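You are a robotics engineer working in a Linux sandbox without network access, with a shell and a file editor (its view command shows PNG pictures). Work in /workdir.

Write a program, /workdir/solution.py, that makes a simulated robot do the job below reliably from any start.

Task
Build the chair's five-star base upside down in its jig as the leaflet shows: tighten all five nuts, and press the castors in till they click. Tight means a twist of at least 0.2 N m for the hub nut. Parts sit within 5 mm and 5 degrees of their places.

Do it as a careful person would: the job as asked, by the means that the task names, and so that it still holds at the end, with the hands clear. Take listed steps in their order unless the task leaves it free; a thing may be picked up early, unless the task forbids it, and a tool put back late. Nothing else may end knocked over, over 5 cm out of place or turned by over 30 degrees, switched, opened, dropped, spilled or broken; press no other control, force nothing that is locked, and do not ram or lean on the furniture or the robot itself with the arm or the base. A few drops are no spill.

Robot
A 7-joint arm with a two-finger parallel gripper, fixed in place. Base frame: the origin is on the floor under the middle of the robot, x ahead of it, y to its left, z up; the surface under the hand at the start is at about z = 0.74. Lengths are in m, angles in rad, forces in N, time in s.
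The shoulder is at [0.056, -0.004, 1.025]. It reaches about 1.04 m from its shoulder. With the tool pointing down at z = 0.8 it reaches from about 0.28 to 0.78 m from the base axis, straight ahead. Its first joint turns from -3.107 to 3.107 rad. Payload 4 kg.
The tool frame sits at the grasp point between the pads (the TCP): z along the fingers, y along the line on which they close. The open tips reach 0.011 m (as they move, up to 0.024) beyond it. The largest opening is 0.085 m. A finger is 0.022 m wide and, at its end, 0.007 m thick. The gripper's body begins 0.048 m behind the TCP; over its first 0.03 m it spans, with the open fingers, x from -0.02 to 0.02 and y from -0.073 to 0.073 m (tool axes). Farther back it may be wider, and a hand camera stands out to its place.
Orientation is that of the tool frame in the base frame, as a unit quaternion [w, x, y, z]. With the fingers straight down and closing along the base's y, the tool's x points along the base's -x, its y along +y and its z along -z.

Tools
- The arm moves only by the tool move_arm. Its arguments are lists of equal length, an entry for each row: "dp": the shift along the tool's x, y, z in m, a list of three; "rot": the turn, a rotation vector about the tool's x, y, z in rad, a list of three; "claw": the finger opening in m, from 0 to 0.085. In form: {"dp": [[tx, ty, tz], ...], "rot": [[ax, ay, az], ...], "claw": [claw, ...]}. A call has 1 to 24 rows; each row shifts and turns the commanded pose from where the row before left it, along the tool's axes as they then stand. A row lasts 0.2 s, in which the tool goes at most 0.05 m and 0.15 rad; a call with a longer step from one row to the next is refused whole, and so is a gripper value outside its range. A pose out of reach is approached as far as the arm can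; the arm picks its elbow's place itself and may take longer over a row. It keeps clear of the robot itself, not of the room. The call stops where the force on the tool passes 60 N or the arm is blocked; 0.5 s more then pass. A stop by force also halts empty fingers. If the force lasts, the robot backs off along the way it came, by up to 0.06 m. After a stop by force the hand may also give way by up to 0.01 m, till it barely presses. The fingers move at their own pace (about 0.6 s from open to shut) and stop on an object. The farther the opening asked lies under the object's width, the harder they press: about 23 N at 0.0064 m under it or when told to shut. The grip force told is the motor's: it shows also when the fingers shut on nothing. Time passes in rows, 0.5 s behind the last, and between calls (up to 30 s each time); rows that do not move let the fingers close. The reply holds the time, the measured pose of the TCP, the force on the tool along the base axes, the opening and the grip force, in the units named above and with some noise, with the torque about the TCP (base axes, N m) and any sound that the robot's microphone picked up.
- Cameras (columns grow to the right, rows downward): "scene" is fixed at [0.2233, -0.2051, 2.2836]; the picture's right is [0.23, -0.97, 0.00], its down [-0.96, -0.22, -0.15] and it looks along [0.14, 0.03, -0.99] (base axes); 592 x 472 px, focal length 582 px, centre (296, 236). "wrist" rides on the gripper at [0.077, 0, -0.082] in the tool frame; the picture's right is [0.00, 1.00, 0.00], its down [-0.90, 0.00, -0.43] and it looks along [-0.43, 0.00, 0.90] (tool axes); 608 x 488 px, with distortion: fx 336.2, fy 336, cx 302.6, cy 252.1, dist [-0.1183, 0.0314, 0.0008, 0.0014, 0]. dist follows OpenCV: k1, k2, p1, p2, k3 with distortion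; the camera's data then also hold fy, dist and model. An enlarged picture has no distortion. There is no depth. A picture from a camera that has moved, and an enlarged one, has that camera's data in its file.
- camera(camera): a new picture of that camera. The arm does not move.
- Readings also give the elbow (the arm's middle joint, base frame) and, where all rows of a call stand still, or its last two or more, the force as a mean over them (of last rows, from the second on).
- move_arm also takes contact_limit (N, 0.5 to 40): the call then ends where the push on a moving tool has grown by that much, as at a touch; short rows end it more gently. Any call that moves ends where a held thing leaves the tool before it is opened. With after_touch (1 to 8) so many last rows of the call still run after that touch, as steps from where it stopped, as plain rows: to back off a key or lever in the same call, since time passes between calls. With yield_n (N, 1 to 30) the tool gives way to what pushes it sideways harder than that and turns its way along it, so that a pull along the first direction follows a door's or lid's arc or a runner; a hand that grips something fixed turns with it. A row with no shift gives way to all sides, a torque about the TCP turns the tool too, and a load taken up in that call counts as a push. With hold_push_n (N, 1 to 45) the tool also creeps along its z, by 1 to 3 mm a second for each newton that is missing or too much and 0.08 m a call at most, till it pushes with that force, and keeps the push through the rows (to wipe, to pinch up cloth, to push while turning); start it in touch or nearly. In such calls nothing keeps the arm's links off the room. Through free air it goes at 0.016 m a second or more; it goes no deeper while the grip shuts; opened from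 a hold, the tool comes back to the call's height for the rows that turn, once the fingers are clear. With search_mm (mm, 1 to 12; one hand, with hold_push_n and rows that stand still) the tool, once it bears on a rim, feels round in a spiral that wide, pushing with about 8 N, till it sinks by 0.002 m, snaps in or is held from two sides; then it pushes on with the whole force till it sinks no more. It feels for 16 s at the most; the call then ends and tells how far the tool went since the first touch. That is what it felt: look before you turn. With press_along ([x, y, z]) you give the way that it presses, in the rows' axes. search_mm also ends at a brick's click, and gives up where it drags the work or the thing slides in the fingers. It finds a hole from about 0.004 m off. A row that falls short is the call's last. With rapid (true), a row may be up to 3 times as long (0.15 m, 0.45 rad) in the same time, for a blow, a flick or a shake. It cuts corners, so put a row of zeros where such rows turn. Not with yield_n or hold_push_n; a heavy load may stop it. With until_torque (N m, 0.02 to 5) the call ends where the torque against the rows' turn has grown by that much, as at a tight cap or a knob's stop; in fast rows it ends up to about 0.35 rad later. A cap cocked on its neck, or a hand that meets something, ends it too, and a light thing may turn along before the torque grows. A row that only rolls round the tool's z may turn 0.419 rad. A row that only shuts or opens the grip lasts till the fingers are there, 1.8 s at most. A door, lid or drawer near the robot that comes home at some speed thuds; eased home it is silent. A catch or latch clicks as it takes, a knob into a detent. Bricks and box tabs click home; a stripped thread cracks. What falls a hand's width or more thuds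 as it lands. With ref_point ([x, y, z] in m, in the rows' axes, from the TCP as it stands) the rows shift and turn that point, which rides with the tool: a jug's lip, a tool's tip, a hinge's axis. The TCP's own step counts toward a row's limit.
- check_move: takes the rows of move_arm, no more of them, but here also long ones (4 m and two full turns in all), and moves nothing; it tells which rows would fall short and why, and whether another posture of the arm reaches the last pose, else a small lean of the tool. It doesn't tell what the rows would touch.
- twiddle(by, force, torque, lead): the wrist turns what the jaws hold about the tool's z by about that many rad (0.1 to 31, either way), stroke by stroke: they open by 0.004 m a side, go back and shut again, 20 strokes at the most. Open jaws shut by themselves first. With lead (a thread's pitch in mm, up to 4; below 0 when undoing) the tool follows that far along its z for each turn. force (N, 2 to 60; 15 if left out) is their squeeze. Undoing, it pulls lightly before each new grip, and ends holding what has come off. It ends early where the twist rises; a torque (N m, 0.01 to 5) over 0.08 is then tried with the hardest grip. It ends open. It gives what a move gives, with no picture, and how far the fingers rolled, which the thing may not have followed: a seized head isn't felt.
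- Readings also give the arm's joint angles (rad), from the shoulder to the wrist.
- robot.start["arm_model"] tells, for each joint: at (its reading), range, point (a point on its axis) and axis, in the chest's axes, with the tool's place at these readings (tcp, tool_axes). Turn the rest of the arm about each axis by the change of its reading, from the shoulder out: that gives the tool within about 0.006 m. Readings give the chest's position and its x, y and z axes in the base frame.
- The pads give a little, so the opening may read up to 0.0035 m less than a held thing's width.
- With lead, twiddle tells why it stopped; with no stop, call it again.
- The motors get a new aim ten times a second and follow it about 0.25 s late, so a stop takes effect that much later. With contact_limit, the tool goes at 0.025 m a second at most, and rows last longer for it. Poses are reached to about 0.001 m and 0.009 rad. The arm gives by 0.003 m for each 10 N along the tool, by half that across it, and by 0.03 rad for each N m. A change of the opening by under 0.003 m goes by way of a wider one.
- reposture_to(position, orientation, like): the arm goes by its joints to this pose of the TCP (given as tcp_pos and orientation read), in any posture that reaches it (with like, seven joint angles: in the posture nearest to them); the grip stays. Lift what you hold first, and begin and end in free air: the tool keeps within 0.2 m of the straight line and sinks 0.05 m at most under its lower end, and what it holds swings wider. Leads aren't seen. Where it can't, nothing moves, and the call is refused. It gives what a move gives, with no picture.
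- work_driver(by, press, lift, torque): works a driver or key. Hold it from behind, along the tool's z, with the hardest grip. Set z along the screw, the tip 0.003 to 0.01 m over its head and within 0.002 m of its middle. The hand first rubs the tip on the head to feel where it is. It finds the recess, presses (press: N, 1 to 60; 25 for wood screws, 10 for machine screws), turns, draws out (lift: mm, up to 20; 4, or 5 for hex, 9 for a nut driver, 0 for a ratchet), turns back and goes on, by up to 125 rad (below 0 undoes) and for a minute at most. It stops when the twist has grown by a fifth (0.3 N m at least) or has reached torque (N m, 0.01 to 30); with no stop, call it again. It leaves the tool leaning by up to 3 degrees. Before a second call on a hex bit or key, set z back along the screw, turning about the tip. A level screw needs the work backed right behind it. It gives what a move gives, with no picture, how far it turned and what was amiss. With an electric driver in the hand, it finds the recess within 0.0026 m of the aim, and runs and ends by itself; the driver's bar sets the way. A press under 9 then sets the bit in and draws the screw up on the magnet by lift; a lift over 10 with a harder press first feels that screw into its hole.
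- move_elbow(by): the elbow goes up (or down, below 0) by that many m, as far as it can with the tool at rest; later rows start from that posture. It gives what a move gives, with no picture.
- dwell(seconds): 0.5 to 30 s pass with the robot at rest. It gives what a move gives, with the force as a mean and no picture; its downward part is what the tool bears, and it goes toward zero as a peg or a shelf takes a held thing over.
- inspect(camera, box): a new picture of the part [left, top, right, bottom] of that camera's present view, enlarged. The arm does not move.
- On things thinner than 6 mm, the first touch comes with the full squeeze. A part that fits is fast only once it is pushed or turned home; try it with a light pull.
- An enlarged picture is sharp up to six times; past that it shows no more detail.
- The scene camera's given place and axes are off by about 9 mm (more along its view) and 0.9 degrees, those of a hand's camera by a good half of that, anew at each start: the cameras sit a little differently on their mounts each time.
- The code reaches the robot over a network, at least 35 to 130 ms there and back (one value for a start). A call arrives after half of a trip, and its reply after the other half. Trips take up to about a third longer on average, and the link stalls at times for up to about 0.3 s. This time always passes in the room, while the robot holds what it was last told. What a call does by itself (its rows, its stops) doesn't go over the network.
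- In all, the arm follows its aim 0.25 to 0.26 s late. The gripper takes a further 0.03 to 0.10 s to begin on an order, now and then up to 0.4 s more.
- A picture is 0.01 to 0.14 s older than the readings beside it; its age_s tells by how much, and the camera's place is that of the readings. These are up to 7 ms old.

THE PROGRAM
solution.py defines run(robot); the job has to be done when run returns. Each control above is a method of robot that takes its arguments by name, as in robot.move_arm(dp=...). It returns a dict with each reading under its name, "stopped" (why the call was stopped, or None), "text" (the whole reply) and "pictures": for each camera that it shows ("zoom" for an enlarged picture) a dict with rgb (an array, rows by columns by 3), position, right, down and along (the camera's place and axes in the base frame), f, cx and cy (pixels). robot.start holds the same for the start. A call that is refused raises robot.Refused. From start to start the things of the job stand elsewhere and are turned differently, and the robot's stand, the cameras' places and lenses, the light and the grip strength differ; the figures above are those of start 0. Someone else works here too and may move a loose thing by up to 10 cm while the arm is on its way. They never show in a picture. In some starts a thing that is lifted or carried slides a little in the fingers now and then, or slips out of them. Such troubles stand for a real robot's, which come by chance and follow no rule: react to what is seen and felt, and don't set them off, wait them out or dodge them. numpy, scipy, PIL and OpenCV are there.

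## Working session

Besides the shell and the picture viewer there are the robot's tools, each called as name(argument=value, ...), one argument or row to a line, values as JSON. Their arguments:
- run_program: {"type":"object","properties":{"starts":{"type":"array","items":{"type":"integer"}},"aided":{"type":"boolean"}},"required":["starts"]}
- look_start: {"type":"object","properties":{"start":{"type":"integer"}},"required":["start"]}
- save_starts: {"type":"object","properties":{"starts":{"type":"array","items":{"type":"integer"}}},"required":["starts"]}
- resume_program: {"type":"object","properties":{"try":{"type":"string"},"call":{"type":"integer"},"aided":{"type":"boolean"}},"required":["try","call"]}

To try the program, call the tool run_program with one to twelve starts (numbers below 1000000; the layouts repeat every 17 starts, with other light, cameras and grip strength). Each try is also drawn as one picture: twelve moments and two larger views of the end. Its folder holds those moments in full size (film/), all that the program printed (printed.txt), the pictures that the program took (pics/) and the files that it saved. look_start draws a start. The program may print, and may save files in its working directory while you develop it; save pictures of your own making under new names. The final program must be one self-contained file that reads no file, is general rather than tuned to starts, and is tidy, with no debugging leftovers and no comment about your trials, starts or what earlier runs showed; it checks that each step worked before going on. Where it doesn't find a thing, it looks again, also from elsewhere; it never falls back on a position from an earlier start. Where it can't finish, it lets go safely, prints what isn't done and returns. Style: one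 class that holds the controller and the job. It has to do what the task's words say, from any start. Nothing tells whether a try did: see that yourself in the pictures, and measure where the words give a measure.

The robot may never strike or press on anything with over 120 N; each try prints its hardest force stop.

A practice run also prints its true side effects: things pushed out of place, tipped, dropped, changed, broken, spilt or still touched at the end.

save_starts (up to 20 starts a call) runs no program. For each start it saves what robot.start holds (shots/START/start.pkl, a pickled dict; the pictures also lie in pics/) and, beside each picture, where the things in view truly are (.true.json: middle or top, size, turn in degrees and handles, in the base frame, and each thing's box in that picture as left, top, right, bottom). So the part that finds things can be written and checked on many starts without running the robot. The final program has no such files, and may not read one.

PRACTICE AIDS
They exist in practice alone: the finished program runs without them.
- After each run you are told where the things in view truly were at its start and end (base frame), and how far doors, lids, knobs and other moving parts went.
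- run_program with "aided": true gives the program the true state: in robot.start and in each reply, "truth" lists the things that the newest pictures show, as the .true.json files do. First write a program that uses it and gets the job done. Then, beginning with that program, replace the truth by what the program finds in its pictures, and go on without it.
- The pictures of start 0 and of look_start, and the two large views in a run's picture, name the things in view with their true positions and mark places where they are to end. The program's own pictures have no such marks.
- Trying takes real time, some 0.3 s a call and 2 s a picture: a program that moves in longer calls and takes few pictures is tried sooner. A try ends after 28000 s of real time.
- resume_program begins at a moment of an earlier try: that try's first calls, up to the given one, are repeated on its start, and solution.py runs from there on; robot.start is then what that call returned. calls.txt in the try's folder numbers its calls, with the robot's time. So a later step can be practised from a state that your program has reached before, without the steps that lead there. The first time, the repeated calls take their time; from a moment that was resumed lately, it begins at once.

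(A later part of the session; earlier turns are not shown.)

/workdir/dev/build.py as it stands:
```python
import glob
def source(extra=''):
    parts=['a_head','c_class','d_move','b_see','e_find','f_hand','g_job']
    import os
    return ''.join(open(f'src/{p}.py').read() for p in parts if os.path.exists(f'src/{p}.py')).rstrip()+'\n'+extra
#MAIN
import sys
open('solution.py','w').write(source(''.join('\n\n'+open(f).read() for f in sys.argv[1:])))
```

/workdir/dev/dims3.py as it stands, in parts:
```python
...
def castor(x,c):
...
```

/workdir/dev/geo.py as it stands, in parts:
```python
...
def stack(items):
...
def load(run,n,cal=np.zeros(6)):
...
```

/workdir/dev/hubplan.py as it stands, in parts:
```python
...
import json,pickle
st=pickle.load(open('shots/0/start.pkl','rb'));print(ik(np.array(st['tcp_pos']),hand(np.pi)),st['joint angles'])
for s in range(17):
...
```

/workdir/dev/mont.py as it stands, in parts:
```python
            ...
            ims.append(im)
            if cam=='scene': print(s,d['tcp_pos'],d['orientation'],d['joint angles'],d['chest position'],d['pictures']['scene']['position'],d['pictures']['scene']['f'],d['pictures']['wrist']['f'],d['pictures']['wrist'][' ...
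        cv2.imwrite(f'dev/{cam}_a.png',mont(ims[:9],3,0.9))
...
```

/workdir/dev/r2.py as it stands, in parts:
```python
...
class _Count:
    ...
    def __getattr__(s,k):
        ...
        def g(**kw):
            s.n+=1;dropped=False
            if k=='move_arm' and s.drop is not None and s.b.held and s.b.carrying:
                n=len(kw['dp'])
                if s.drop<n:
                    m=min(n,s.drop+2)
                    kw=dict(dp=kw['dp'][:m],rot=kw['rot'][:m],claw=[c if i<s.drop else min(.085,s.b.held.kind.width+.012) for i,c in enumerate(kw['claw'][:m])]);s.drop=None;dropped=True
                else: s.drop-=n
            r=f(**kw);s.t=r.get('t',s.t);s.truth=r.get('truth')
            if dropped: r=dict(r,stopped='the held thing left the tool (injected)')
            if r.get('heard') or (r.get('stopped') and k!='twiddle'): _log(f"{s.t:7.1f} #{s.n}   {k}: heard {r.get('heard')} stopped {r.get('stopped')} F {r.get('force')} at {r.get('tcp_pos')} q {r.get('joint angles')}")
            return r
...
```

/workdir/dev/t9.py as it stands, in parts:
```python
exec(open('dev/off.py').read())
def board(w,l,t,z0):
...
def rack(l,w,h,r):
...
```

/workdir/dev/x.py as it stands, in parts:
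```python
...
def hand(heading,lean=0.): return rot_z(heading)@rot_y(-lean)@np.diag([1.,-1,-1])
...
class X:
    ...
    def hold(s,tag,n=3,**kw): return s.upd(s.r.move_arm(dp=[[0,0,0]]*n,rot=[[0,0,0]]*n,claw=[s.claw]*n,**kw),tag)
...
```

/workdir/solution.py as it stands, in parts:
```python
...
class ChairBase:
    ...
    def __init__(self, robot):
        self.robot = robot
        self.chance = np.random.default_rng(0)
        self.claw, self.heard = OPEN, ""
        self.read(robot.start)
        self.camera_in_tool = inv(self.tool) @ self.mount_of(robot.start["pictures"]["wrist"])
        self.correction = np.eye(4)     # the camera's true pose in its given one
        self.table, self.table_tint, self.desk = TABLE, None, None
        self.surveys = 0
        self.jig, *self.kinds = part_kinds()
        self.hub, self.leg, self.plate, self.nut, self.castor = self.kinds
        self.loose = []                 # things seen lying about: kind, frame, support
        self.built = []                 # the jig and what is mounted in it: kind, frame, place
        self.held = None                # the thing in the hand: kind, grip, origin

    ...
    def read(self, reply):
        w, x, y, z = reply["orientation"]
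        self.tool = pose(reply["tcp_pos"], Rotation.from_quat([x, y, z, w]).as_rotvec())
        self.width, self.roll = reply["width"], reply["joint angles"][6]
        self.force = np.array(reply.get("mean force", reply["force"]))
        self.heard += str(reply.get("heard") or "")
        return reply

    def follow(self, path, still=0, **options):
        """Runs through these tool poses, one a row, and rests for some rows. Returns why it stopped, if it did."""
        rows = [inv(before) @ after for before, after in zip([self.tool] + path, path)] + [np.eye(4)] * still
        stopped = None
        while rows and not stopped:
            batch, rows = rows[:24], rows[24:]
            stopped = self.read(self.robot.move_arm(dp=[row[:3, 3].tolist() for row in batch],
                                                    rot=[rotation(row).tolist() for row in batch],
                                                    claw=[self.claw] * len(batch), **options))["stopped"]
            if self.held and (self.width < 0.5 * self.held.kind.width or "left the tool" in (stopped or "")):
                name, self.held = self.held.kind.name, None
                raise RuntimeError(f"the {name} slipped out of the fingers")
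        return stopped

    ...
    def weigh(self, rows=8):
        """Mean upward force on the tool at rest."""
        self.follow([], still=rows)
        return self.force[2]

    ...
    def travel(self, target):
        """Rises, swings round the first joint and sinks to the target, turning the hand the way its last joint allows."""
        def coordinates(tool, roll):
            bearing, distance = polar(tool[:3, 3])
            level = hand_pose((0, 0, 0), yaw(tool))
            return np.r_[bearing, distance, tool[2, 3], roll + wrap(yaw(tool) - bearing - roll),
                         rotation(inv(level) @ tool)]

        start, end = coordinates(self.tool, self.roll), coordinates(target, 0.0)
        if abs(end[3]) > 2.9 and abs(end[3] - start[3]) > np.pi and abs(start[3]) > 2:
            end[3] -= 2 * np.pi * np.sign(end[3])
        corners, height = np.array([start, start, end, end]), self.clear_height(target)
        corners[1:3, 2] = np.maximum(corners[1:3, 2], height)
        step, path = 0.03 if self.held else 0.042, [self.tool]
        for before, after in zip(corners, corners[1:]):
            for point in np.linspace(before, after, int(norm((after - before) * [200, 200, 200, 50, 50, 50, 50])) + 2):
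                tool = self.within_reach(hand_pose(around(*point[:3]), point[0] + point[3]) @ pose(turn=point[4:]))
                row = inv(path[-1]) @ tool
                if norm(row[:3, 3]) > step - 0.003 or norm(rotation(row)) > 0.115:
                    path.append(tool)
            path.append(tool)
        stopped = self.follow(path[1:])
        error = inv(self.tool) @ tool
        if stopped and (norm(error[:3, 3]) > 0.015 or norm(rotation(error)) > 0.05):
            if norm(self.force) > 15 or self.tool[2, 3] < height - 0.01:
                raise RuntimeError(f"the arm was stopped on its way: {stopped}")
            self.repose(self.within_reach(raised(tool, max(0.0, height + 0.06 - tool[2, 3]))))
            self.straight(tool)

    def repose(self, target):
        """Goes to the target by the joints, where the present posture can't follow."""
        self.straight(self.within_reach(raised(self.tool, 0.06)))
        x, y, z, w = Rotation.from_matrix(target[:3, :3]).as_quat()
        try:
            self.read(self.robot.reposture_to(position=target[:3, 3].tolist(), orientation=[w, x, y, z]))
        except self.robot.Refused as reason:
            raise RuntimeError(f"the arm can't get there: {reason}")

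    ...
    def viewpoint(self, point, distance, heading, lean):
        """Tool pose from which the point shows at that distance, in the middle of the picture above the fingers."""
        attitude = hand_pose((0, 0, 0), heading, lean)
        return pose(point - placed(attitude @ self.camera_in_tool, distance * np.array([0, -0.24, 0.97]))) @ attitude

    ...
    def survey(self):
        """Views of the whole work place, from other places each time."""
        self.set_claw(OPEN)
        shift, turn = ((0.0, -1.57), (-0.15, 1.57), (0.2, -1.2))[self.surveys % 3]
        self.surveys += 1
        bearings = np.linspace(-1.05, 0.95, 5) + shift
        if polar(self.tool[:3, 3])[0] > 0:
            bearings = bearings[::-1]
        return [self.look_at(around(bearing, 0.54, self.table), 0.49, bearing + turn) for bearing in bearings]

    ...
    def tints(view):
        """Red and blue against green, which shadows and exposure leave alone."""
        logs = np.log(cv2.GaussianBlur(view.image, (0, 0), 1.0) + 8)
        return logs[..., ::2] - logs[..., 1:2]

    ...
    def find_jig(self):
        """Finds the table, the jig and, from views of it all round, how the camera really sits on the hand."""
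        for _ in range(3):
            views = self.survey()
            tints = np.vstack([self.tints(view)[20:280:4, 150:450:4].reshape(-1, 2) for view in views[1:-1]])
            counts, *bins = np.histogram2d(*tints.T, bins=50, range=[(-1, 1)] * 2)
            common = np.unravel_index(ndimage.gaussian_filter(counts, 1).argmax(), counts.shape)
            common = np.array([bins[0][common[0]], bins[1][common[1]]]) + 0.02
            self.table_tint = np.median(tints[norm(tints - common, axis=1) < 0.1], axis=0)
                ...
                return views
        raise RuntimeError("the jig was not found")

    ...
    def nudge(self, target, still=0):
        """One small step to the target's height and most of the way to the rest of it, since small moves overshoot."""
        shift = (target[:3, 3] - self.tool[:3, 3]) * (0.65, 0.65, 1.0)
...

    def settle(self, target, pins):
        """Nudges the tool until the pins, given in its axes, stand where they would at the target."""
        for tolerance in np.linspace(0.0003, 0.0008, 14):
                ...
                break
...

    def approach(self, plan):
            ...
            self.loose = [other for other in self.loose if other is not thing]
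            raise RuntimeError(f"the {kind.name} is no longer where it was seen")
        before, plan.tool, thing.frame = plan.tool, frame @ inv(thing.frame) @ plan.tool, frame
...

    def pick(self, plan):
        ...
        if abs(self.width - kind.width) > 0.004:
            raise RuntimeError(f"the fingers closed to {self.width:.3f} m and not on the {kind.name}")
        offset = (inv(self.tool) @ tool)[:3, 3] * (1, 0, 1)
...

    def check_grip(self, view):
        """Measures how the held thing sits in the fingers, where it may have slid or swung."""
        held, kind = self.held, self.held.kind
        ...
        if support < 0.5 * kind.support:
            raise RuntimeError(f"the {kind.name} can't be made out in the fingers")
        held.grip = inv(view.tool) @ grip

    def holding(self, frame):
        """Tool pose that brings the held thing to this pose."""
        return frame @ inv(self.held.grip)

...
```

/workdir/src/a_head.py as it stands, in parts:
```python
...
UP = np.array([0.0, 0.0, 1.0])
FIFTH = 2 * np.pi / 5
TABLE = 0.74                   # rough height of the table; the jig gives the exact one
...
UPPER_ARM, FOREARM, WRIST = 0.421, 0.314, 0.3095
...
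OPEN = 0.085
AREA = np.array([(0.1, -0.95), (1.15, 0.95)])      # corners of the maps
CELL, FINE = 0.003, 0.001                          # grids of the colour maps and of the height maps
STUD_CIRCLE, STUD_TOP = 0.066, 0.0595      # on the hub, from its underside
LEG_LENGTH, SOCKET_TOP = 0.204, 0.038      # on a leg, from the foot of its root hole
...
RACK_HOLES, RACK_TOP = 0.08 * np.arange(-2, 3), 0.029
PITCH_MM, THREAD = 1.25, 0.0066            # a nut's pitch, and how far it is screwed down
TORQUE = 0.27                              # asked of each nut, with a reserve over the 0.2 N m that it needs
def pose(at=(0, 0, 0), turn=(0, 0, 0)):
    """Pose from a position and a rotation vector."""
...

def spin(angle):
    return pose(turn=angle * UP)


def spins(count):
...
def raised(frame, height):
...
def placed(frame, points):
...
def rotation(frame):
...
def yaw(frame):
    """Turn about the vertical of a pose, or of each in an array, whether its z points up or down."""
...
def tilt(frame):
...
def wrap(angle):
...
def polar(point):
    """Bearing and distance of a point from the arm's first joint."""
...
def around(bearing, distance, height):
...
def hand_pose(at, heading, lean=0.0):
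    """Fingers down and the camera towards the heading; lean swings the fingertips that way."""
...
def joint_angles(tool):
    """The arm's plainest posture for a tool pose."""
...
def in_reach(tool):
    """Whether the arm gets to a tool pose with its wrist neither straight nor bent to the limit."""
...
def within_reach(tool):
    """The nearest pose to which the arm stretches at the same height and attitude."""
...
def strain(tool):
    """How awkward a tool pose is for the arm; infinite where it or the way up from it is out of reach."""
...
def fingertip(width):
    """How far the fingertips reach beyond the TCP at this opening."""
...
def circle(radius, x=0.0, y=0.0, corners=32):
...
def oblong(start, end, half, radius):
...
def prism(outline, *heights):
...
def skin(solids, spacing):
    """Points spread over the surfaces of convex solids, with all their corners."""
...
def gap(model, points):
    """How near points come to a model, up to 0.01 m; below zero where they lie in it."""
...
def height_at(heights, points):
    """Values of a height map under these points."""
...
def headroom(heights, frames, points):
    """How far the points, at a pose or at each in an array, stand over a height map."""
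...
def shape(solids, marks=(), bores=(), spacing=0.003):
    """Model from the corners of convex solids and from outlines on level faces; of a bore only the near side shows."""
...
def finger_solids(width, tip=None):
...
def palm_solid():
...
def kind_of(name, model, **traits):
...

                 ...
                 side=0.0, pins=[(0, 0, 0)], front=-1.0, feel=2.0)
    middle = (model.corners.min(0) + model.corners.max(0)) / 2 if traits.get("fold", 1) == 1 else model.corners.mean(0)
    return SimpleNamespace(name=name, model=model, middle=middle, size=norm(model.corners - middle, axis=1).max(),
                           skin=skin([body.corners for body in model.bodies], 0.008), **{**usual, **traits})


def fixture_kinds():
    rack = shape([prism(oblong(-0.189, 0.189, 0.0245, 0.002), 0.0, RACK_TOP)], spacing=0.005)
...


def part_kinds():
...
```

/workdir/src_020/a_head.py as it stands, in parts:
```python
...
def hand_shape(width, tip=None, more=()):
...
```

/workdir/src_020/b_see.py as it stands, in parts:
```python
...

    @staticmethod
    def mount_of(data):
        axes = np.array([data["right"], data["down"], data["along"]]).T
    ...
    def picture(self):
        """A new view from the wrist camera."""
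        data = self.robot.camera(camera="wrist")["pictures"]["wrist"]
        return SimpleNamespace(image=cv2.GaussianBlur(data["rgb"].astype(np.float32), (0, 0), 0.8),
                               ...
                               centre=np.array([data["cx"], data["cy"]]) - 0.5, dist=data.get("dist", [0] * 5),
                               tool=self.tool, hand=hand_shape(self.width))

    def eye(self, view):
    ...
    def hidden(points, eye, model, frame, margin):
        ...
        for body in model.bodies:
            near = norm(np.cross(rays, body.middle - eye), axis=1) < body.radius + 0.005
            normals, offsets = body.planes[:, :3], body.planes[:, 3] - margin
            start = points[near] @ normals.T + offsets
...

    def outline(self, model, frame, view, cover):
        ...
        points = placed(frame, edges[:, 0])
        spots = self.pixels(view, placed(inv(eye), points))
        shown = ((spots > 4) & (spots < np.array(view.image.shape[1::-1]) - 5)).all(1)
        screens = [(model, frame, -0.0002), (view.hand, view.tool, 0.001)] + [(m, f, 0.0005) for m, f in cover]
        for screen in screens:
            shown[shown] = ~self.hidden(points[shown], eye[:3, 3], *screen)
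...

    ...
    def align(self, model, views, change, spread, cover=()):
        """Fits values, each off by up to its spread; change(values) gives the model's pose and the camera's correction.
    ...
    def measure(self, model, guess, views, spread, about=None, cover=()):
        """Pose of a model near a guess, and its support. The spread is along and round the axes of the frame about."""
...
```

```bash
cd /workdir; python3 - <<'E'
s=open('src/a_head.py').read()
s=s.replace('''    middle = (model.corners.min(0) + model.corners.max(0)) / 2 if traits.get("fold", 1) == 1 else model.corners.mean(0)
''','''    middle = (model.corners.min(0) + model.corners.max(0)) / 2 * (UP if "fold" in traits else 1)
''')
s=s.replace('''def fixture_kinds():''','''def thing_of(kind, frame, place=None, sure=True):
    """A thing at a pose. place: the number of the seat that it is on. sure: whether it was seen there."""
    return SimpleNamespace(kind=kind, frame=frame, place=place, sure=sure)


def middle_of(thing):
    return placed(thing.frame, thing.kind.middle)


def attitude_of(kind, frame):
    """Number of the attitude that is nearest to this pose."""
    ups = np.array([pose(turn=turn)[2, :3] for turn, _ in kind.attitudes])
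    return int(np.max([ups @ (frame @ turn)[2, :3] for turn in spins(kind.fold)], axis=0).argmax())


def fixture_kinds():''')
open('src/a_head.py','w').write(s)
s=open('src/b_see.py').read()
s=s.replace("tool=self.tool, hand=hand_shape(self.width))","tool=self.tool, hand=shape(finger_solids(self.width) + [palm_solid()], spacing=0.005))")
s=s.replace('''    @staticmethod
    def hidden(''','''    def project(self, view, points):
        return self.pixels(view, placed(inv(self.eye(view)), points))

    @staticmethod
    def hidden(''')
s=s.replace("spots = self.pixels(view, placed(inv(eye), points))","spots = self.project(view, points)")
s=s.replace("""        screens = [(model, frame, -0.0002), (view.hand, view.tool, 0.001)] + [(m, f, 0.0005) for m, f in cover]
        for screen in screens:""","""        screens = [(model, frame, -0.0002), (view.hand, view.tool, 0.001)]
        for screen in screens + [(thing.kind.model, thing.frame, 0.0005) for thing in cover]:""")
s=s.replace("""            near = norm(np.cross(rays, body.middle - eye), axis=1) < body.radius + 0.005
""","""            near = (rays @ (body.middle - eye)) ** 2 > norm(body.middle - eye) ** 2 - (body.radius + 0.005) ** 2
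            if not near.any():
                continue
""")
open('src/b_see.py','w').write(s)
E
cat > src/c_class.py <<'E'
class ChairBase:
    """The controller and the job."""

    def __init__(self, robot):
        self.robot = robot
        self.chance = np.random.default_rng(0)
        self.claw, self.heard = OPEN, ""
        self.read(robot.start)
        self.camera_in_tool = inv(self.tool) @ self.mount_of(robot.start["pictures"]["wrist"])
        camera = placed(self.camera_in_tool, prism(oblong(-0.025, 0.025, 0.022, 0.004), -0.03, 0.008))
        self.hand_body = skin([palm_solid(), camera, prism(circle(0.047, corners=8), -0.16, -WRIST)], 0.009)
        self.correction = np.eye(4)     # the camera's true pose in its given one
        self.table, self.table_tint, self.desk = TABLE, None, None
        self.surveys = 0
        self.jig, self.fittings, self.rack, self.leaflet = fixture_kinds()
        self.hub, self.leg, self.plate, self.nut, self.castor = self.kinds = part_kinds()
        self.fixed = []                 # the jig, first, and the other fixtures
        self.loose = []                 # parts lying about, in the order in which to take them
        self.built = []                 # parts that are home
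        self.held = None                # the part in the hand: kind, grip, pinch

    def things(self, but=None):
        return [thing for thing in self.fixed + self.loose + self.built if thing is not but]

    def forget(self, thing):
        self.loose = [other for other in self.loose if other is not thing]

E
cat > src/d_move.py <<'E'
    # Moving

    def read(self, reply):
        w, x, y, z = reply["orientation"]
        self.tool = pose(reply["tcp_pos"], Rotation.from_quat([x, y, z, w]).as_rotvec())
        self.width, self.joints = reply["width"], reply["joint angles"]
        self.force = np.array(reply.get("mean force", reply["force"]))
        self.heard += str(reply.get("heard") or "")
        if self.held and (self.width < 0.5 * self.held.kind.width or "left the tool" in (reply["stopped"] or "")):
            raise RuntimeError(f"the {self.part_with().kind.name} slipped out of the fingers")
        return reply

    def carried(self):
        return thing_of(self.held.kind, self.tool @ self.held.grip, sure=False)

    def part_with(self):
        """Counts the held part as loose again, and as the next to be looked for."""
        self.loose.insert(0, self.carried())
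        self.held = None
        return self.loose[0]

    def follow(self, path, still=0, **options):
        """Runs through these tool poses, one a row, and rests for some rows. Returns why it stopped, if it did."""
        rows = [inv(before) @ after for before, after in zip([self.tool] + path, path)] + [np.eye(4)] * still
        stopped = None
        while rows and not stopped:
            batch, rows = rows[:24], rows[24:]
            stopped = self.read(self.robot.move_arm(dp=[row[:3, 3].tolist() for row in batch],
                                                    rot=[rotation(row).tolist() for row in batch],
                                                    claw=[self.claw] * len(batch), **options))["stopped"]
        return stopped

    def straight(self, target, step=0.03, **options):
        """Moves the TCP, or the origin of what it holds, along a straight line."""
        grip = self.held.grip if self.held else np.eye(4)
        start, end = self.tool @ grip, target @ grip
        shift, turn = end[:3, 3] - start[:3, 3], rotation(inv(start) @ end)
        count = int(max(norm(shift) / step, norm(turn) / 0.1)) + 1
        return self.follow([pose(shift * k / count) @ start @ pose(turn=turn * k / count) @ inv(grip)
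                            for k in range(1, count + 1)], **options)

    def creep(self, target, limit, step=0.004):
        """Moves to the target, unless a push of that many newtons builds up. Tells whether one did."""
        free = self.force
        for _ in range(3):
            if not self.straight(target, step, contact_limit=limit):
                return False
            self.follow([], still=3)
            if norm(self.force - free) > limit / 2:
                break
        return True

    def nudge(self, target, still=0):
        """One small step to the target's height and most of the way to the rest of it, since small moves overshoot."""
        shift = (target[:3, 3] - self.tool[:3, 3]) * (0.65, 0.65, 1.0)
        self.straight(pose(shift) @ self.tool @ pose(turn=0.65 * rotation(inv(self.tool) @ target)), still=still)

    def settle(self, target, pins=((0, 0, 0),)):
        """Nudges the tool until the pins, given in its axes, stand where they would at the target."""
        for tolerance in np.linspace(0.0003, 0.0008, 14):
            error = placed(target, pins) - placed(self.tool, pins)
            askew = norm(rotation(inv(self.tool) @ target))
            if norm(error * (1, 1, 0.4), axis=1).max() < tolerance and askew < 25 * tolerance:
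                break
            self.nudge(target)

    def set_claw(self, opening):
        if opening != self.claw:
            self.claw = opening
            self.follow([], still=1)

    def weigh(self, rows=8):
        """Mean upward force on the tool at rest."""
        self.follow([], still=rows)
        return self.force[2]

    def relief(self, things, margin):
        """Height map of the table with these things on it, each widened by the margin."""
        heights = np.full(((AREA[1] - AREA[0]) / FINE).astype(int), self.table, np.float32)
        for thing in things:
            for body in thing.kind.model.bodies:
                corners, planes = placed(thing.frame, body.corners), body.planes @ inv(thing.frame)
                outline = np.clip((corners[:, :2] - AREA[0]) / FINE, 0, np.array(heights.shape) - 1).astype(np.int32)
                low = outline.min(0)
                mask = np.zeros(outline.max(0) - low + 1, np.uint8)
                cells = np.argwhere(cv2.fillConvexPoly(mask, cv2.convexHull(np.fliplr(outline - low).copy()), 1)) + low
                roof = planes[planes[:, 2] > 0.2]
                tops = -((AREA[0] + (cells + 0.5) * FINE) @ roof[:, :2].T + roof[:, 3]) / roof[:, 2]
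                heights[tuple(cells.T)] = np.maximum(heights[tuple(cells.T)], tops.min(1, initial=corners[:, 2].max()))
        return ndimage.maximum_filter(heights, 2 * round(margin / FINE) + 1)

    def safe_heights(self, tools):
        """TCP heights at which the hand and its load, posed like this, pass over all that is or may be there."""
        movable = [thing for thing in self.loose if thing.kind is not self.castor]
        heights = np.maximum(self.relief(self.things(), 0.015), self.relief(movable, 0.1))
        floor = 0.02 if self.held else 0.05 if self.fixed and all(thing.sure for thing in self.loose) else 0.12
        heights = np.maximum(heights, self.table + floor)
        points = [self.hand_body, skin(finger_solids(self.width), 0.01)]
        if self.held:
            points.append(placed(self.held.grip, self.held.kind.skin))
        return tools[:, 2, 3] + 0.012 - headroom(heights, tools, np.vstack(points))

    def travel(self, target):
        """Rises, swings round the first joint over what is in the way, and sinks to the target."""
        def coordinates(tool, joints):
            bearing, distance = polar(tool[:3, 3])
            roll = joints[4] + joints[6]
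            return np.r_[bearing, distance, tool[2, 3], roll + wrap(yaw(tool) - bearing - roll),
                         rotation(inv(hand_pose((0, 0, 0), yaw(tool))) @ tool)]

        def tool_at(point):
            return within_reach(hand_pose(around(*point[:3]), point[0] + point[3]) @ pose(turn=point[4:]))

        def line(one, other):
            return np.linspace(one, other, int(norm((other - one) * [200, 200, 200, 50, 50, 50, 50])) + 2)

        start, end = coordinates(self.tool, self.joints), coordinates(target, joint_angles(target))
        if abs(end[3]) > 2.9 and abs(end[3] - start[3]) > np.pi and abs(start[3]) > 2:
            end[3] -= 2 * np.pi * np.sign(end[3])
        flight = line(start, end)
        needed = np.maximum(flight[:, 2], self.safe_heights(np.array([tool_at(point) for point in flight])))
        ramps = 0.002 * abs(np.subtract.outer(*[np.arange(len(flight))] * 2))
        flight[:, 2] = (needed - ramps).max(1)
        step, path = 0.027 if self.held else 0.039, [self.tool]
        for stretch in (line(start, flight[0]), flight, line(flight[-1], end)):
            for tool in map(tool_at, stretch):
                row = inv(path[-1]) @ tool
                if norm(row[:3, 3]) > step or norm(rotation(row)) > 0.115:
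                    path.append(tool)
            path.append(tool)
        stopped = self.follow(path[1:])
        error = inv(self.tool) @ tool
        if norm(error[:3, 3]) > 0.015 or norm(rotation(error)) > 0.05:
            if norm(self.force) > 15:
                raise RuntimeError(f"the arm was stopped on its way: {stopped}")
            self.repose(tool, flight[:, 2].max() + 0.07)

    def repose(self, target, height):
        """Goes over the target at that height by the joints, where the present posture can't follow, and sinks to it."""
        self.straight(within_reach(raised(self.tool, max(0.0, height - self.tool[2, 3]))))
        above = within_reach(raised(target, height - target[2, 3]))
        x, y, z, w = Rotation.from_matrix(above[:3, :3]).as_quat()
        try:
            self.read(self.robot.reposture_to(position=above[:3, 3].tolist(), orientation=[w, x, y, z],
                                              like=np.clip(joint_angles(above), -3, 3).tolist()))
        except self.robot.Refused as reason:
            raise RuntimeError(f"the arm can't get there: {reason}")
        self.straight(target)
        if norm((self.tool - target)[:3, 3]) > 0.015:
            raise RuntimeError("the arm fell short")

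E
cat > src/e_find.py <<'E'
    # Finding

    def viewpoint(self, point, distance, heading, lean):
        """Tool pose from which the point shows at that distance, in the middle of the picture above the fingers."""
        attitude = hand_pose((0, 0, 0), heading, lean)
        return pose(point - placed(attitude @ self.camera_in_tool, distance * np.array([0, -0.24, 0.97]))) @ attitude

    def look_at(self, point, distance, turn=0.0, lean=0.2):
        """A view of the point, turned so far from its bearing; the hand leans in or out as the arm needs."""
        bearing = polar(point)[0]
        wanted = self.viewpoint(point, distance, bearing + turn, lean)
        swings = sorted(np.linspace(-0.7, 0.7, 15), key=abs)
        tools = [pose(point, swing * spin(bearing)[:3, 1]) @ pose(-point) @ wanted for swing in swings]
        tool = next((tool for tool in tools if in_reach(tool)), wanted)
        self.travel(raised(tool, max(0.0, self.safe_heights(tool[None])[0] - tool[2, 3])))
        return self.picture()

    def survey(self):
        """Views of the whole work place, from other places each time."""
        shift, turn = ((0.0, -1.57), (-0.15, 1.57), (0.2, -1.2))[self.surveys % 3]
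        self.surveys += 1
        bearings = np.linspace(-1.05, 0.95, 5) + shift
        if polar(self.tool[:3, 3])[0] > 0:
            bearings = bearings[::-1]
        return [self.look_at(around(bearing, 0.54, self.table), 0.49, turn) for bearing in bearings]

    @staticmethod
    def tints(view):
        """Red and blue against green, which shadows and exposure leave alone."""
        logs = np.log(cv2.GaussianBlur(view.image, (0, 0), 1.0) + 8)
        return logs[..., ::2] - logs[..., 1:2]

    def silhouette(self, view, model, frame):
        mask = np.zeros(view.image.shape[:2], np.uint8)
        for body in model.bodies:
            points = placed(inv(self.eye(view)) @ frame, body.edges[:, 0])
            points = points[points[:, 2] > 0.01]
            if len(points):
                cv2.fillConvexPoly(mask, cv2.convexHull(self.pixels(view, points).round().astype(np.int32)), 1)
        return cv2.dilate(mask, np.ones((5, 5), np.uint8)) > 0

    def evidence(self, view, colour):
        """Where a view shows the colour with no known thing to account for it, and where it shows another colour."""
        red, blue = np.moveaxis(self.tints(view) - self.table_tint, 2, 0)
        table = (abs(red) < 0.13) & (abs(blue) < 0.05)
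        shows = {"table": table, "any": ~table,
                 "grey": (red > 0.14) & (red < 0.5) & (blue > -0.12) | (blue > 0.25),
                 "wood": (red > 0.2) & (red - blue < 0.75) & (blue < -0.11),
                 "orange": red - blue > 0.75}[colour]
        free = ~self.silhouette(view, view.hand, view.tool)
        unknown = shows & free
        for thing in self.things():
            if thing.sure and (colour == thing.kind.colour or "any" in (colour, thing.kind.colour)):
                unknown &= ~self.silhouette(view, thing.kind.model, thing.frame)
        return unknown.astype(np.float32), (free & ~shows).astype(np.float32)

    def chart(self, views, colour, level):
        """Map of the work place at a height over the table: its cells, and how much of each shows the colour."""
        grid = np.stack(np.meshgrid(*(np.arange(*ends, CELL) for ends in AREA.T), self.table + level, indexing="ij"), -1)
        found, seen = np.zeros((2,) + grid.shape[:2], np.float32)
        for view in views:
            spots = self.project(view, grid[:, :, 0]).astype(np.float32)
            free = ~self.silhouette(view, view.hand, view.tool)
            found += cv2.remap(self.evidence(view, colour)[0], spots, None, cv2.INTER_LINEAR)
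            seen += cv2.remap(free.astype(np.float32), spots, None, cv2.INTER_LINEAR)
        return grid[:, :, 0], found / np.maximum(seen, 0.5)

    def inland(self, points):
        """How far points lie within the edge of the work table."""
        return -(points[..., :2] @ self.desk[:, :2].T + self.desk[:, 2]).max(-1)

    def peaks(self, grid, score, least):
        """Cells on the work table at which a map has a peak of at least that height, the highest first."""
        score = score + self.chance.uniform(0, 1e-4, score.shape)
        cells = map(tuple, np.argwhere((score > least) & (score == ndimage.maximum_filter(score, 11))))
        return sorted((cell for cell in cells if self.inland(grid[cell]) > 0), key=lambda cell: -score[cell])

    @staticmethod
    def footprint(kind, frame):
        """The thing seen from above, as a square of cells about the frame's parent origin."""
        half = int(kind.size / CELL) + 6
        mask = np.zeros((2 * half + 1,) * 2, np.uint8)
        for body in kind.model.bodies:
            cells = (placed(frame, body.corners)[:, 1::-1] / CELL + half) * 16
            cv2.fillConvexPoly(mask, cv2.convexHull(cells.round().astype(np.int32)), 1, shift=4)
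        return mask

    def outlines_found(self, kind, views):
        """Upright poses at which the kind's outline is filled with its colour and has little of it round about."""
        grid, colour = self.chart(views, kind.colour, kind.level)
        centred, turn = pose(-kind.middle * (1, 1, 0)), 2 * np.pi / kind.fold / kind.turns
        angles = np.linspace(0, turn, int(turn * kind.size / 0.008) + 1, endpoint=False)
        best, which = np.zeros(colour.shape, np.float32), np.zeros(colour.shape)
        for angle in angles:
            mask = self.footprint(kind, spin(angle) @ centred)
            rim = cv2.dilate(mask, np.ones((7, 7), np.uint8)) - mask
            score = cv2.filter2D(colour, -1, mask / mask.sum() - rim / rim.sum(), borderType=cv2.BORDER_CONSTANT)
            which[score > best] = angle
            best = np.maximum(best, score)
        return [pose((*grid[cell][:2], self.table), which[cell] * UP) @ centred
                for cell in self.peaks(grid, best, 0.3)[:2 * kind.count + 3]]

    def recognise(self, kind, guess, views, spread):
        """Pose and support of a thing that lies as guessed but for a small shift and turn on the table."""
        return self.measure(kind.model, guess, views, (spread, spread, 0, 0, 0, kind.twist),
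                            pose(placed(guess, kind.middle)))

    def spot(self, kind, views, spread=0.01):
        """The things of a kind that lie upright on the table in these views."""
        fits, found = [], []
        for guess in self.outlines_found(kind, views):
            centre = pose(placed(guess, kind.middle))
            fits += [self.recognise(kind, centre @ turn @ inv(centre) @ guess, views, spread) for turn in spins(kind.turns)]
        for frame, support in sorted(fits, key=lambda fit: -fit[1]):
            if support > kind.support and all(gap(other.kind.model, placed(inv(other.frame) @ frame, kind.skin)) > -0.003
                                              for other in found + self.loose):
                found.append(thing_of(kind, frame))
        return found[:kind.count]

    def spot_castors(self, rack, views):
        """The castors that stand in the holes of the rack, leaning a little as their wheels pull them."""
        found = []
        for hole in RACK_HOLES:
            foot = rack.frame @ pose((hole, 0, RACK_TOP - 0.0205))
            frame, support = max((self.recognise(self.castor, foot @ turn @ pose(turn=(0, 0.05, 0)), views, 0.003)
                                  for turn in spins(12)), key=lambda fit: fit[1])
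            if support > self.castor.support:
                found.append(thing_of(self.castor, frame))
        return found

    def take_stock(self):
        """Finds the fixtures and the parts; of each kind the farthest is to be taken first."""
        views = self.find_jig()
        self.fixed.append(thing_of(self.fittings, self.fixed[0].frame))
        self.fixed += self.spot(self.leaflet, views, 0.03)
        for more in range(3):
            racks = self.spot(self.rack, self.survey() if more else views, 0.015)
            if racks:
                self.fixed += racks
                self.loose += self.spot_castors(racks[0], views + [self.look_at(middle_of(racks[0]), 0.35, -1.57, 0.0)])
                break
        for kind in self.kinds[:-1]:
            self.loose += self.spot(kind, views)
        self.loose.sort(key=lambda thing: -polar(middle_of(thing))[1])

    def find_jig(self):
        """Finds the table and the jig. Returns the views of the work place."""
        self.set_claw(OPEN)
        for _ in range(3):
            views = self.survey()
            tints = np.vstack([self.tints(view)[20:280:4, 150:450:4].reshape(-1, 2) for view in views[1:-1]])
            counts, *bins = np.histogram2d(*tints.T, bins=50, range=[(-1, 1)] * 2)
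            common = np.unravel_index(ndimage.gaussian_filter(counts, 1).argmax(), counts.shape)
            common = np.array([bins[0][common[0]], bins[1][common[1]]]) + 0.02
            self.table_tint = np.median(tints[norm(tints - common, axis=1) < 0.1], axis=0)
            grid, colour = self.chart(views, "table", 0.0)
            patches = ndimage.label(ndimage.binary_opening(colour > 0.3, iterations=2))[0]
            self.desk = ConvexHull(grid[patches == np.argmax(np.bincount(patches.ravel())[1:]) + 1, :2]).equations
            guesses = self.outlines_found(self.jig, views)
            if guesses and self.calibrate(guesses[0], views):
                return views
        raise RuntimeError("the jig was not found")

    def calibrate(self, frame, views):
        """Measures the jig and, from views of it all round, how the camera really sits on the hand."""
        stations = [(0.34, 0.0, 0.4), (0.2, -2.4, 0.0), (0.17, -1.2, 0.3), (0.3, 0.6, -0.25), (0.17, 1.6, 0.0),
                    (0.26, 2.6, 0.1)]
        close = [self.look_at(placed(frame, (0, 0, 0.012)), *station) for station in stations]
        spread = np.array([0.012, 0.012, 0.004, 0.03] + [0.008] * 3 + [0.015] * 3)
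        for these, scale in ((views, 1.0), (views + close[:1], 0.7), (close, 0.7), (close, 0.4), (close, 0.3)):
            def change(values):
                return frame @ pose(values[:3], values[3] * UP), self.correction @ pose(values[4:7], values[7:])

            values, support = self.align(self.jig.model, these, change, spread * scale)
            frame, self.correction = change(values)
        if support < 0.45:
            self.correction = np.eye(4)
            return False
        self.table, self.fixed = frame[2, 3], [thing_of(self.jig, frame)]
        return True

    # Finding again what has fallen or been moved

    def strangers(self, kind, views, near):
        """Places where the kind's colour shows with no known thing to account for it, the likeliest first."""
        grid, colour = self.chart(views, kind.colour, kind.level)
        colour = ndimage.grey_opening(colour, 2) * (self.inland(grid) > 0.003)
        blur = 0.4 * kind.size / CELL
        full = ndimage.gaussian_filter(self.footprint(kind, pose(-kind.middle)).astype(float), blur).max()
        share = ndimage.gaussian_filter(colour, blur) / full
        cells = self.peaks(grid, share, 0.15)
        return [grid[cell] for cell in sorted(cells, key=lambda cell: norm(grid[cell] - near) - min(share[cell], 0.6))]

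    def shapes_found(self, kind, views, point):
        """Poses near the point, resting on what is there, in which the thing fills what shows of its colour.

        Many poses climb at random; the best few of each attitude are returned.
        """
        count, cloud = 400, self.chance.permutation(kind.skin)[:150] - kind.middle
        ground = self.relief([thing for thing in self.things() if thing.sure], 0.0)
        clues = []
        for view in views:
            found, other = self.evidence(view, kind.colour)
            ring = self.project(view, point + prism(circle(kind.size + 0.04), -0.03, 0.07)).astype(np.int32)
            near = cv2.fillConvexPoly(np.zeros_like(found), cv2.convexHull(ring), 1)
            marks = self.chance.permutation(np.argwhere(ndimage.grey_opening(found * near, 3)))[:30, ::-1]
            reach = 0.2 * kind.size * view.focal[0] / norm(point - self.eye(view)[:3, 3])
            clues.append((view, cv2.GaussianBlur(found - other, (0, 0), reach / 5), marks, reach))

        def rate(turns, spots):
            points = cloud @ np.swapaxes(turns.as_matrix(), 1, 2) + spots[:, None]
            drops = (points[..., 2] - height_at(ground, points)).min(1)[:, None] * UP
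            score = -3 * (spots - drops)[:, 2]
            for view, picture, marks, reach in clues:
                pixels = self.project(view, points - drops[:, None]).astype(np.float32)
                score += cv2.remap(picture, pixels, None, cv2.INTER_LINEAR).mean(1) / len(views)
                misses = np.square(pixels[:, :60, None] - marks.astype(np.float32)).sum(3).min(1)
                score += (1 / (1 + misses / reach ** 2)).sum(1) / 30 / len(views)
            return score, spots - drops

        turns = Rotation.from_rotvec(self.chance.uniform(0, 2 * np.pi, (count, 1)) * UP) * Rotation.from_rotvec(
            [kind.attitudes[k % len(kind.attitudes)][0] for k in range(count)])
        scores, spots = rate(turns, point + self.chance.uniform(-0.03, 0.03, (count, 3)))
        for scale in np.geomspace(1.0, 0.06, 60):
            twists = scale * self.chance.normal(0, (0.25, 0.25, 0.5), (count, 3)) * self.chance.uniform(0, 1, (count, 1))
            tried = Rotation.from_rotvec(twists) * turns
            gains, moved = rate(tried, spots + scale * self.chance.normal(0, 0.012, (count, 3)))
            better = gains > scores
            turns[better], spots[better], scores[better] = tried[better], moved[better], gains[better]
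        groups = [[] for _ in kind.attitudes]
        for k in np.argsort(-scores):
            frame = pose(spots[k], turns[k].as_rotvec()) @ pose(-kind.middle)
            group = groups[attitude_of(kind, frame)]
            if len(group) < 3 and all(misfit(kind, frame, other) > 0.25 * kind.size for other in group):
                group.append(frame)
        return [frame for group in groups for frame in group]

    def identify(self, kind, views, point, hints=()):
        """The pose, in any attitude, that these views bear out best for a thing near the point, and its support."""
        arms = np.sqrt(np.square(kind.skin - kind.middle) @ (1 - np.eye(3))).max(0)
        spread = np.r_[[0.006] * 3, np.minimum(0.008 / arms, 0.3)]
        cover = [thing for thing in self.things() if thing.sure and thing.kind is not self.jig]

        def fit(guess, scale):
            frame, support = self.measure(kind.model, guess, views, spread * scale, guess @ pose(kind.middle), cover)
            return frame, support * (placed(frame, kind.model.corners)[:, 2].min() > self.table - 0.004)

        fits = [fit(guess, 1.0) for guess in [*hints, *self.shapes_found(kind, views, point)]]
        fits = sorted(fits, key=lambda one: -one[1])[:4]
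        return max(fits + [fit(frame, scale) for (frame, _), scale in product(fits, (1.0, 0.4))], key=lambda one: one[1])

    def locate(self, kind, point, hints):
        """Looks closely, from four sides, for a thing near the point. Returns it, or None."""
        for _ in range(2):
            stations = [(1.57, -0.3), (0.0, -0.2), (0.0, 0.65), (-1.57, -0.3)][::1 if self.joints[6] > 0 else -1]
            views = [self.look_at(point, 0.19 + 1.2 * kind.size, turn, lean) for turn, lean in stations]
            frame, support = self.identify(kind, views, point, hints)
            self.note("locate", kind, frame, pose(point), support)
            thing = thing_of(kind, frame)
            if support < 0.8 * kind.support or self.inland(middle_of(thing)) < 0:
                return None
            if support > kind.support and norm(middle_of(thing) - point) < 0.05:
                return thing
            point, hints = middle_of(thing), [frame]
        return None

    def leads(self, kind, last):
        """Places at which to look closely for a missing thing: round where it was last, then anywhere."""
        near = self.tool[:3, 3] if last is None else middle_of(last)
        if last:
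            below = np.r_[near[:2], self.table + kind.level]
            turns = (1.57, -1.57)[::1 if self.joints[6] > 0 else -1]
            yield from self.strangers(kind, [self.look_at(below, 0.4, turn, 0.0) for turn in turns], near)[:2]
            yield np.r_[near[:2], height_at(self.relief(self.built, 0.01), near) + kind.level]
        for _ in range(2):
            yield from self.strangers(kind, self.survey(), near)[:2]

    def seek(self, kind, last):
        """Finds a missing thing, given what was last known of it, if anything, and puts it first in line."""
        self.set_claw(OPEN)
        hints = [seat for _, seat in self.open_seats(kind)] + ([last.frame] if last else [])
        for point in self.leads(kind, last):
            thing = self.locate(kind, point, [hint for hint in hints if norm(placed(hint, kind.middle) - point) < 0.07])
            if thing:
                self.forget(last)
                self.take_in(thing)
                return
        self.forget(last)
        raise RuntimeError(f"a missing {kind.name} was not found")

E
python3 - <<'E'
s=open('/workdir/src/a_head.py').read()
s=s.replace('''def fixture_kinds():''','''def misfit(kind, frame, other):
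    """How far a thing's corners lie apart at two poses, its symmetry apart."""
    corners = kind.model.corners[::3]
    return min(norm(placed(frame @ turn - other, corners), axis=1).max() for turn in spins(kind.fold))


def fixture_kinds():''')
open('/workdir/src/a_head.py','w').write(s)
E
cat > src/f_hand.py <<'E'
    # Planning grasps

    def site(self, thing):
        """What the hand must keep off as it moves this thing, and the points of the hand that might touch."""
        kind, others = thing.kind, self.things(but=thing)
        fingers = finger_solids(kind.opening, fingertip(kind.width))
        site = SimpleNamespace(tight=self.relief(others, 0.0), roomy=self.relief(others, 0.003),
                               open=skin(fingers, 0.004), shut=skin(finger_solids(kind.width + 0.004), 0.004))
        site.whole = np.vstack([site.open, self.hand_body])
        site.outline = site.whole[ConvexHull(site.whole).vertices]
        return site

    def crowding(self, site, tool):
        """Cost of how near the hand comes to other things, there and as it draws back; infinite where it touches one."""
        if headroom(site.tight, tool, site.open) < 0.001 or headroom(site.roomy, tool, self.hand_body) < 0.005:
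            return np.inf
        if headroom(site.tight, tool, site.shut) < 0.0 or headroom(site.roomy, tool @ BACK, site.whole) < 0.002:
            return np.inf
        return 0.0 if headroom(site.roomy, tool, site.open) > 0.001 else 0.3

    def lowest(self, site, tools):
        """Height over the table of the hand's lowest point, for an array of tool poses."""
        return (tools[:, 2, :3] @ site.outline.T).min(1) + tools[:, 2, 3] - self.table

    def grasps(self, thing, site):
        """Ways to take a thing, easiest first; its grip is what it has once it has squared up to the pads."""
        kind, ways = thing.kind, []
        styles = np.array(list(product(np.linspace(-1.2, 1.2, 41), (1.0, 0.7, 0.35), (0.0, 0.005, -0.005))))
        local = np.array([hand_pose((0, 0, 0), 0.0, lean) @ pose((shift, 0, bite * kind.bite - fingertip(kind.width)))
                          for lean, bite, shift in styles])
        slight = 0.25 * (1 - styles[:, 1]) + 60 * abs(styles[:, 2])
        for (point, line, cost), sign in product(kind.holds, (1, -1)):
            across = sign * thing.frame[:3, :3] @ line
            if abs(across[2]) > 0.6:
                continue
            heading, slope = np.arctan2(-across[0], across[1]), np.arcsin(across[2])
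            square = pose(placed(thing.frame, point), heading * UP) @ pose(turn=(slope, 0, 0))
            grips = inv(square @ local) @ thing.frame
            for side in np.unique(np.linspace(-1, 1, 9) * kind.side):
                tools = square @ pose(turn=(side, 0, 0)) @ local
                costs = cost + strain(tools) + slight + side ** 2 + self.chance.uniform(0, self.daring, len(tools))
                ways += [SimpleNamespace(cost=costs[k], tool=tools[k], grip=grips[k], pinch=point)
                         for k in np.nonzero(np.isfinite(costs) & (self.lowest(site, tools) > 0.0022))[0]]
        return sorted(ways, key=lambda way: way.cost)

    @staticmethod
    def fumbling(thing, site, way):
        """Cost of how near the hand comes to the thing itself before it grips; infinite where it would push it."""
        model, into = thing.kind.model, inv(way.grip)
        near = inv(thing.frame) @ way.tool
        least = min(gap(model, placed(into @ pose(back * BACK[:3, 3]) @ inv(into) @ near, site.whole)) for back in (0, 0.5))
        if least < 0.0005 or gap(model, placed(into, site.shut)) < 0.0:
            return np.inf
        return (100 * max(0.0, 0.003 - least)) ** 2

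    def landing(self, grip, site, goals, limit):
        """Cost and number of the easiest goal for a thing in this grip, and how far over it the hand must let go."""
        tools = goals.frames @ inv(grip)
        level = np.nonzero(abs(tools[:, 2, 1]) < 0.12)[0]
        tools = tools[level]
        lifts = np.maximum(0.0, 0.0022 - self.lowest(site, tools))
        tools[:, 2, 3] += lifts
        costs = np.where(lifts < 0.012, goals.costs[level] + strain(tools) + 30 * lifts, np.inf)
        best = limit, None, 0.0
        for k in np.argsort(costs)[:8]:
            if costs[k] < best[0]:
                best = min(best, (costs[k] + self.crowding(site, tools[k]), level[k], lifts[k]), key=lambda one: one[0])
        return best

    def plan(self, thing, site, goals):
        """The easiest grasp that leaves room for the hand where the thing lies and at one of the goals, or None."""
        kind, best, chosen, tried = thing.kind, np.inf, None, set()
        for way in self.grasps(thing, site) if len(goals.frames) else []:
            if way.cost + goals.costs.min() >= best:
                break
            if way.grip.tobytes() in tried or goals.aimed and placed(way.grip, kind.pins[0])[0] < kind.front:
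                continue
            cost = way.cost + self.crowding(site, way.tool)
            if cost < best:
                more, k, lift = self.landing(way.grip, site, goals, best - cost)
                if k is None:
                    tried.add(way.grip.tobytes())
                elif (cost := cost + more + self.fumbling(thing, site, way)) < best:
                    best, chosen = cost, way
                    way.thing, way.place, way.goal = thing, goals.places[k], raised(goals.frames[k], lift)
        return chosen

    @staticmethod
    def goals_of(entries, aimed):
        """Goals from their seat numbers, poses and costs. For an aimed move the camera has to see the thing's pins."""
        places, frames, costs = zip(*entries) if entries else ((), (), ())
        return SimpleNamespace(places=places, frames=np.array(frames), costs=np.array(costs), aimed=aimed)

    def rests(self, thing, site, attitudes):
        """Goals on the roomiest parts of the table for a thing in these attitudes, or tilted so as to fall into them."""
        kind, entries = thing.kind, []
        room = ndimage.distance_transform_edt(site.tight < self.table + 0.001) * FINE
        spots = np.array([around(bearing, distance, self.table)
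                          for bearing, distance in product(np.arange(-1.3, 1.3, 0.04), np.arange(0.34, 0.68, 0.02))])
        merits = np.minimum(np.minimum(height_at(room, spots), self.inland(spots)), kind.size + 0.06)
        merits -= 0.06 * norm(spots - middle_of(thing), axis=1)
        for _ in range(4):
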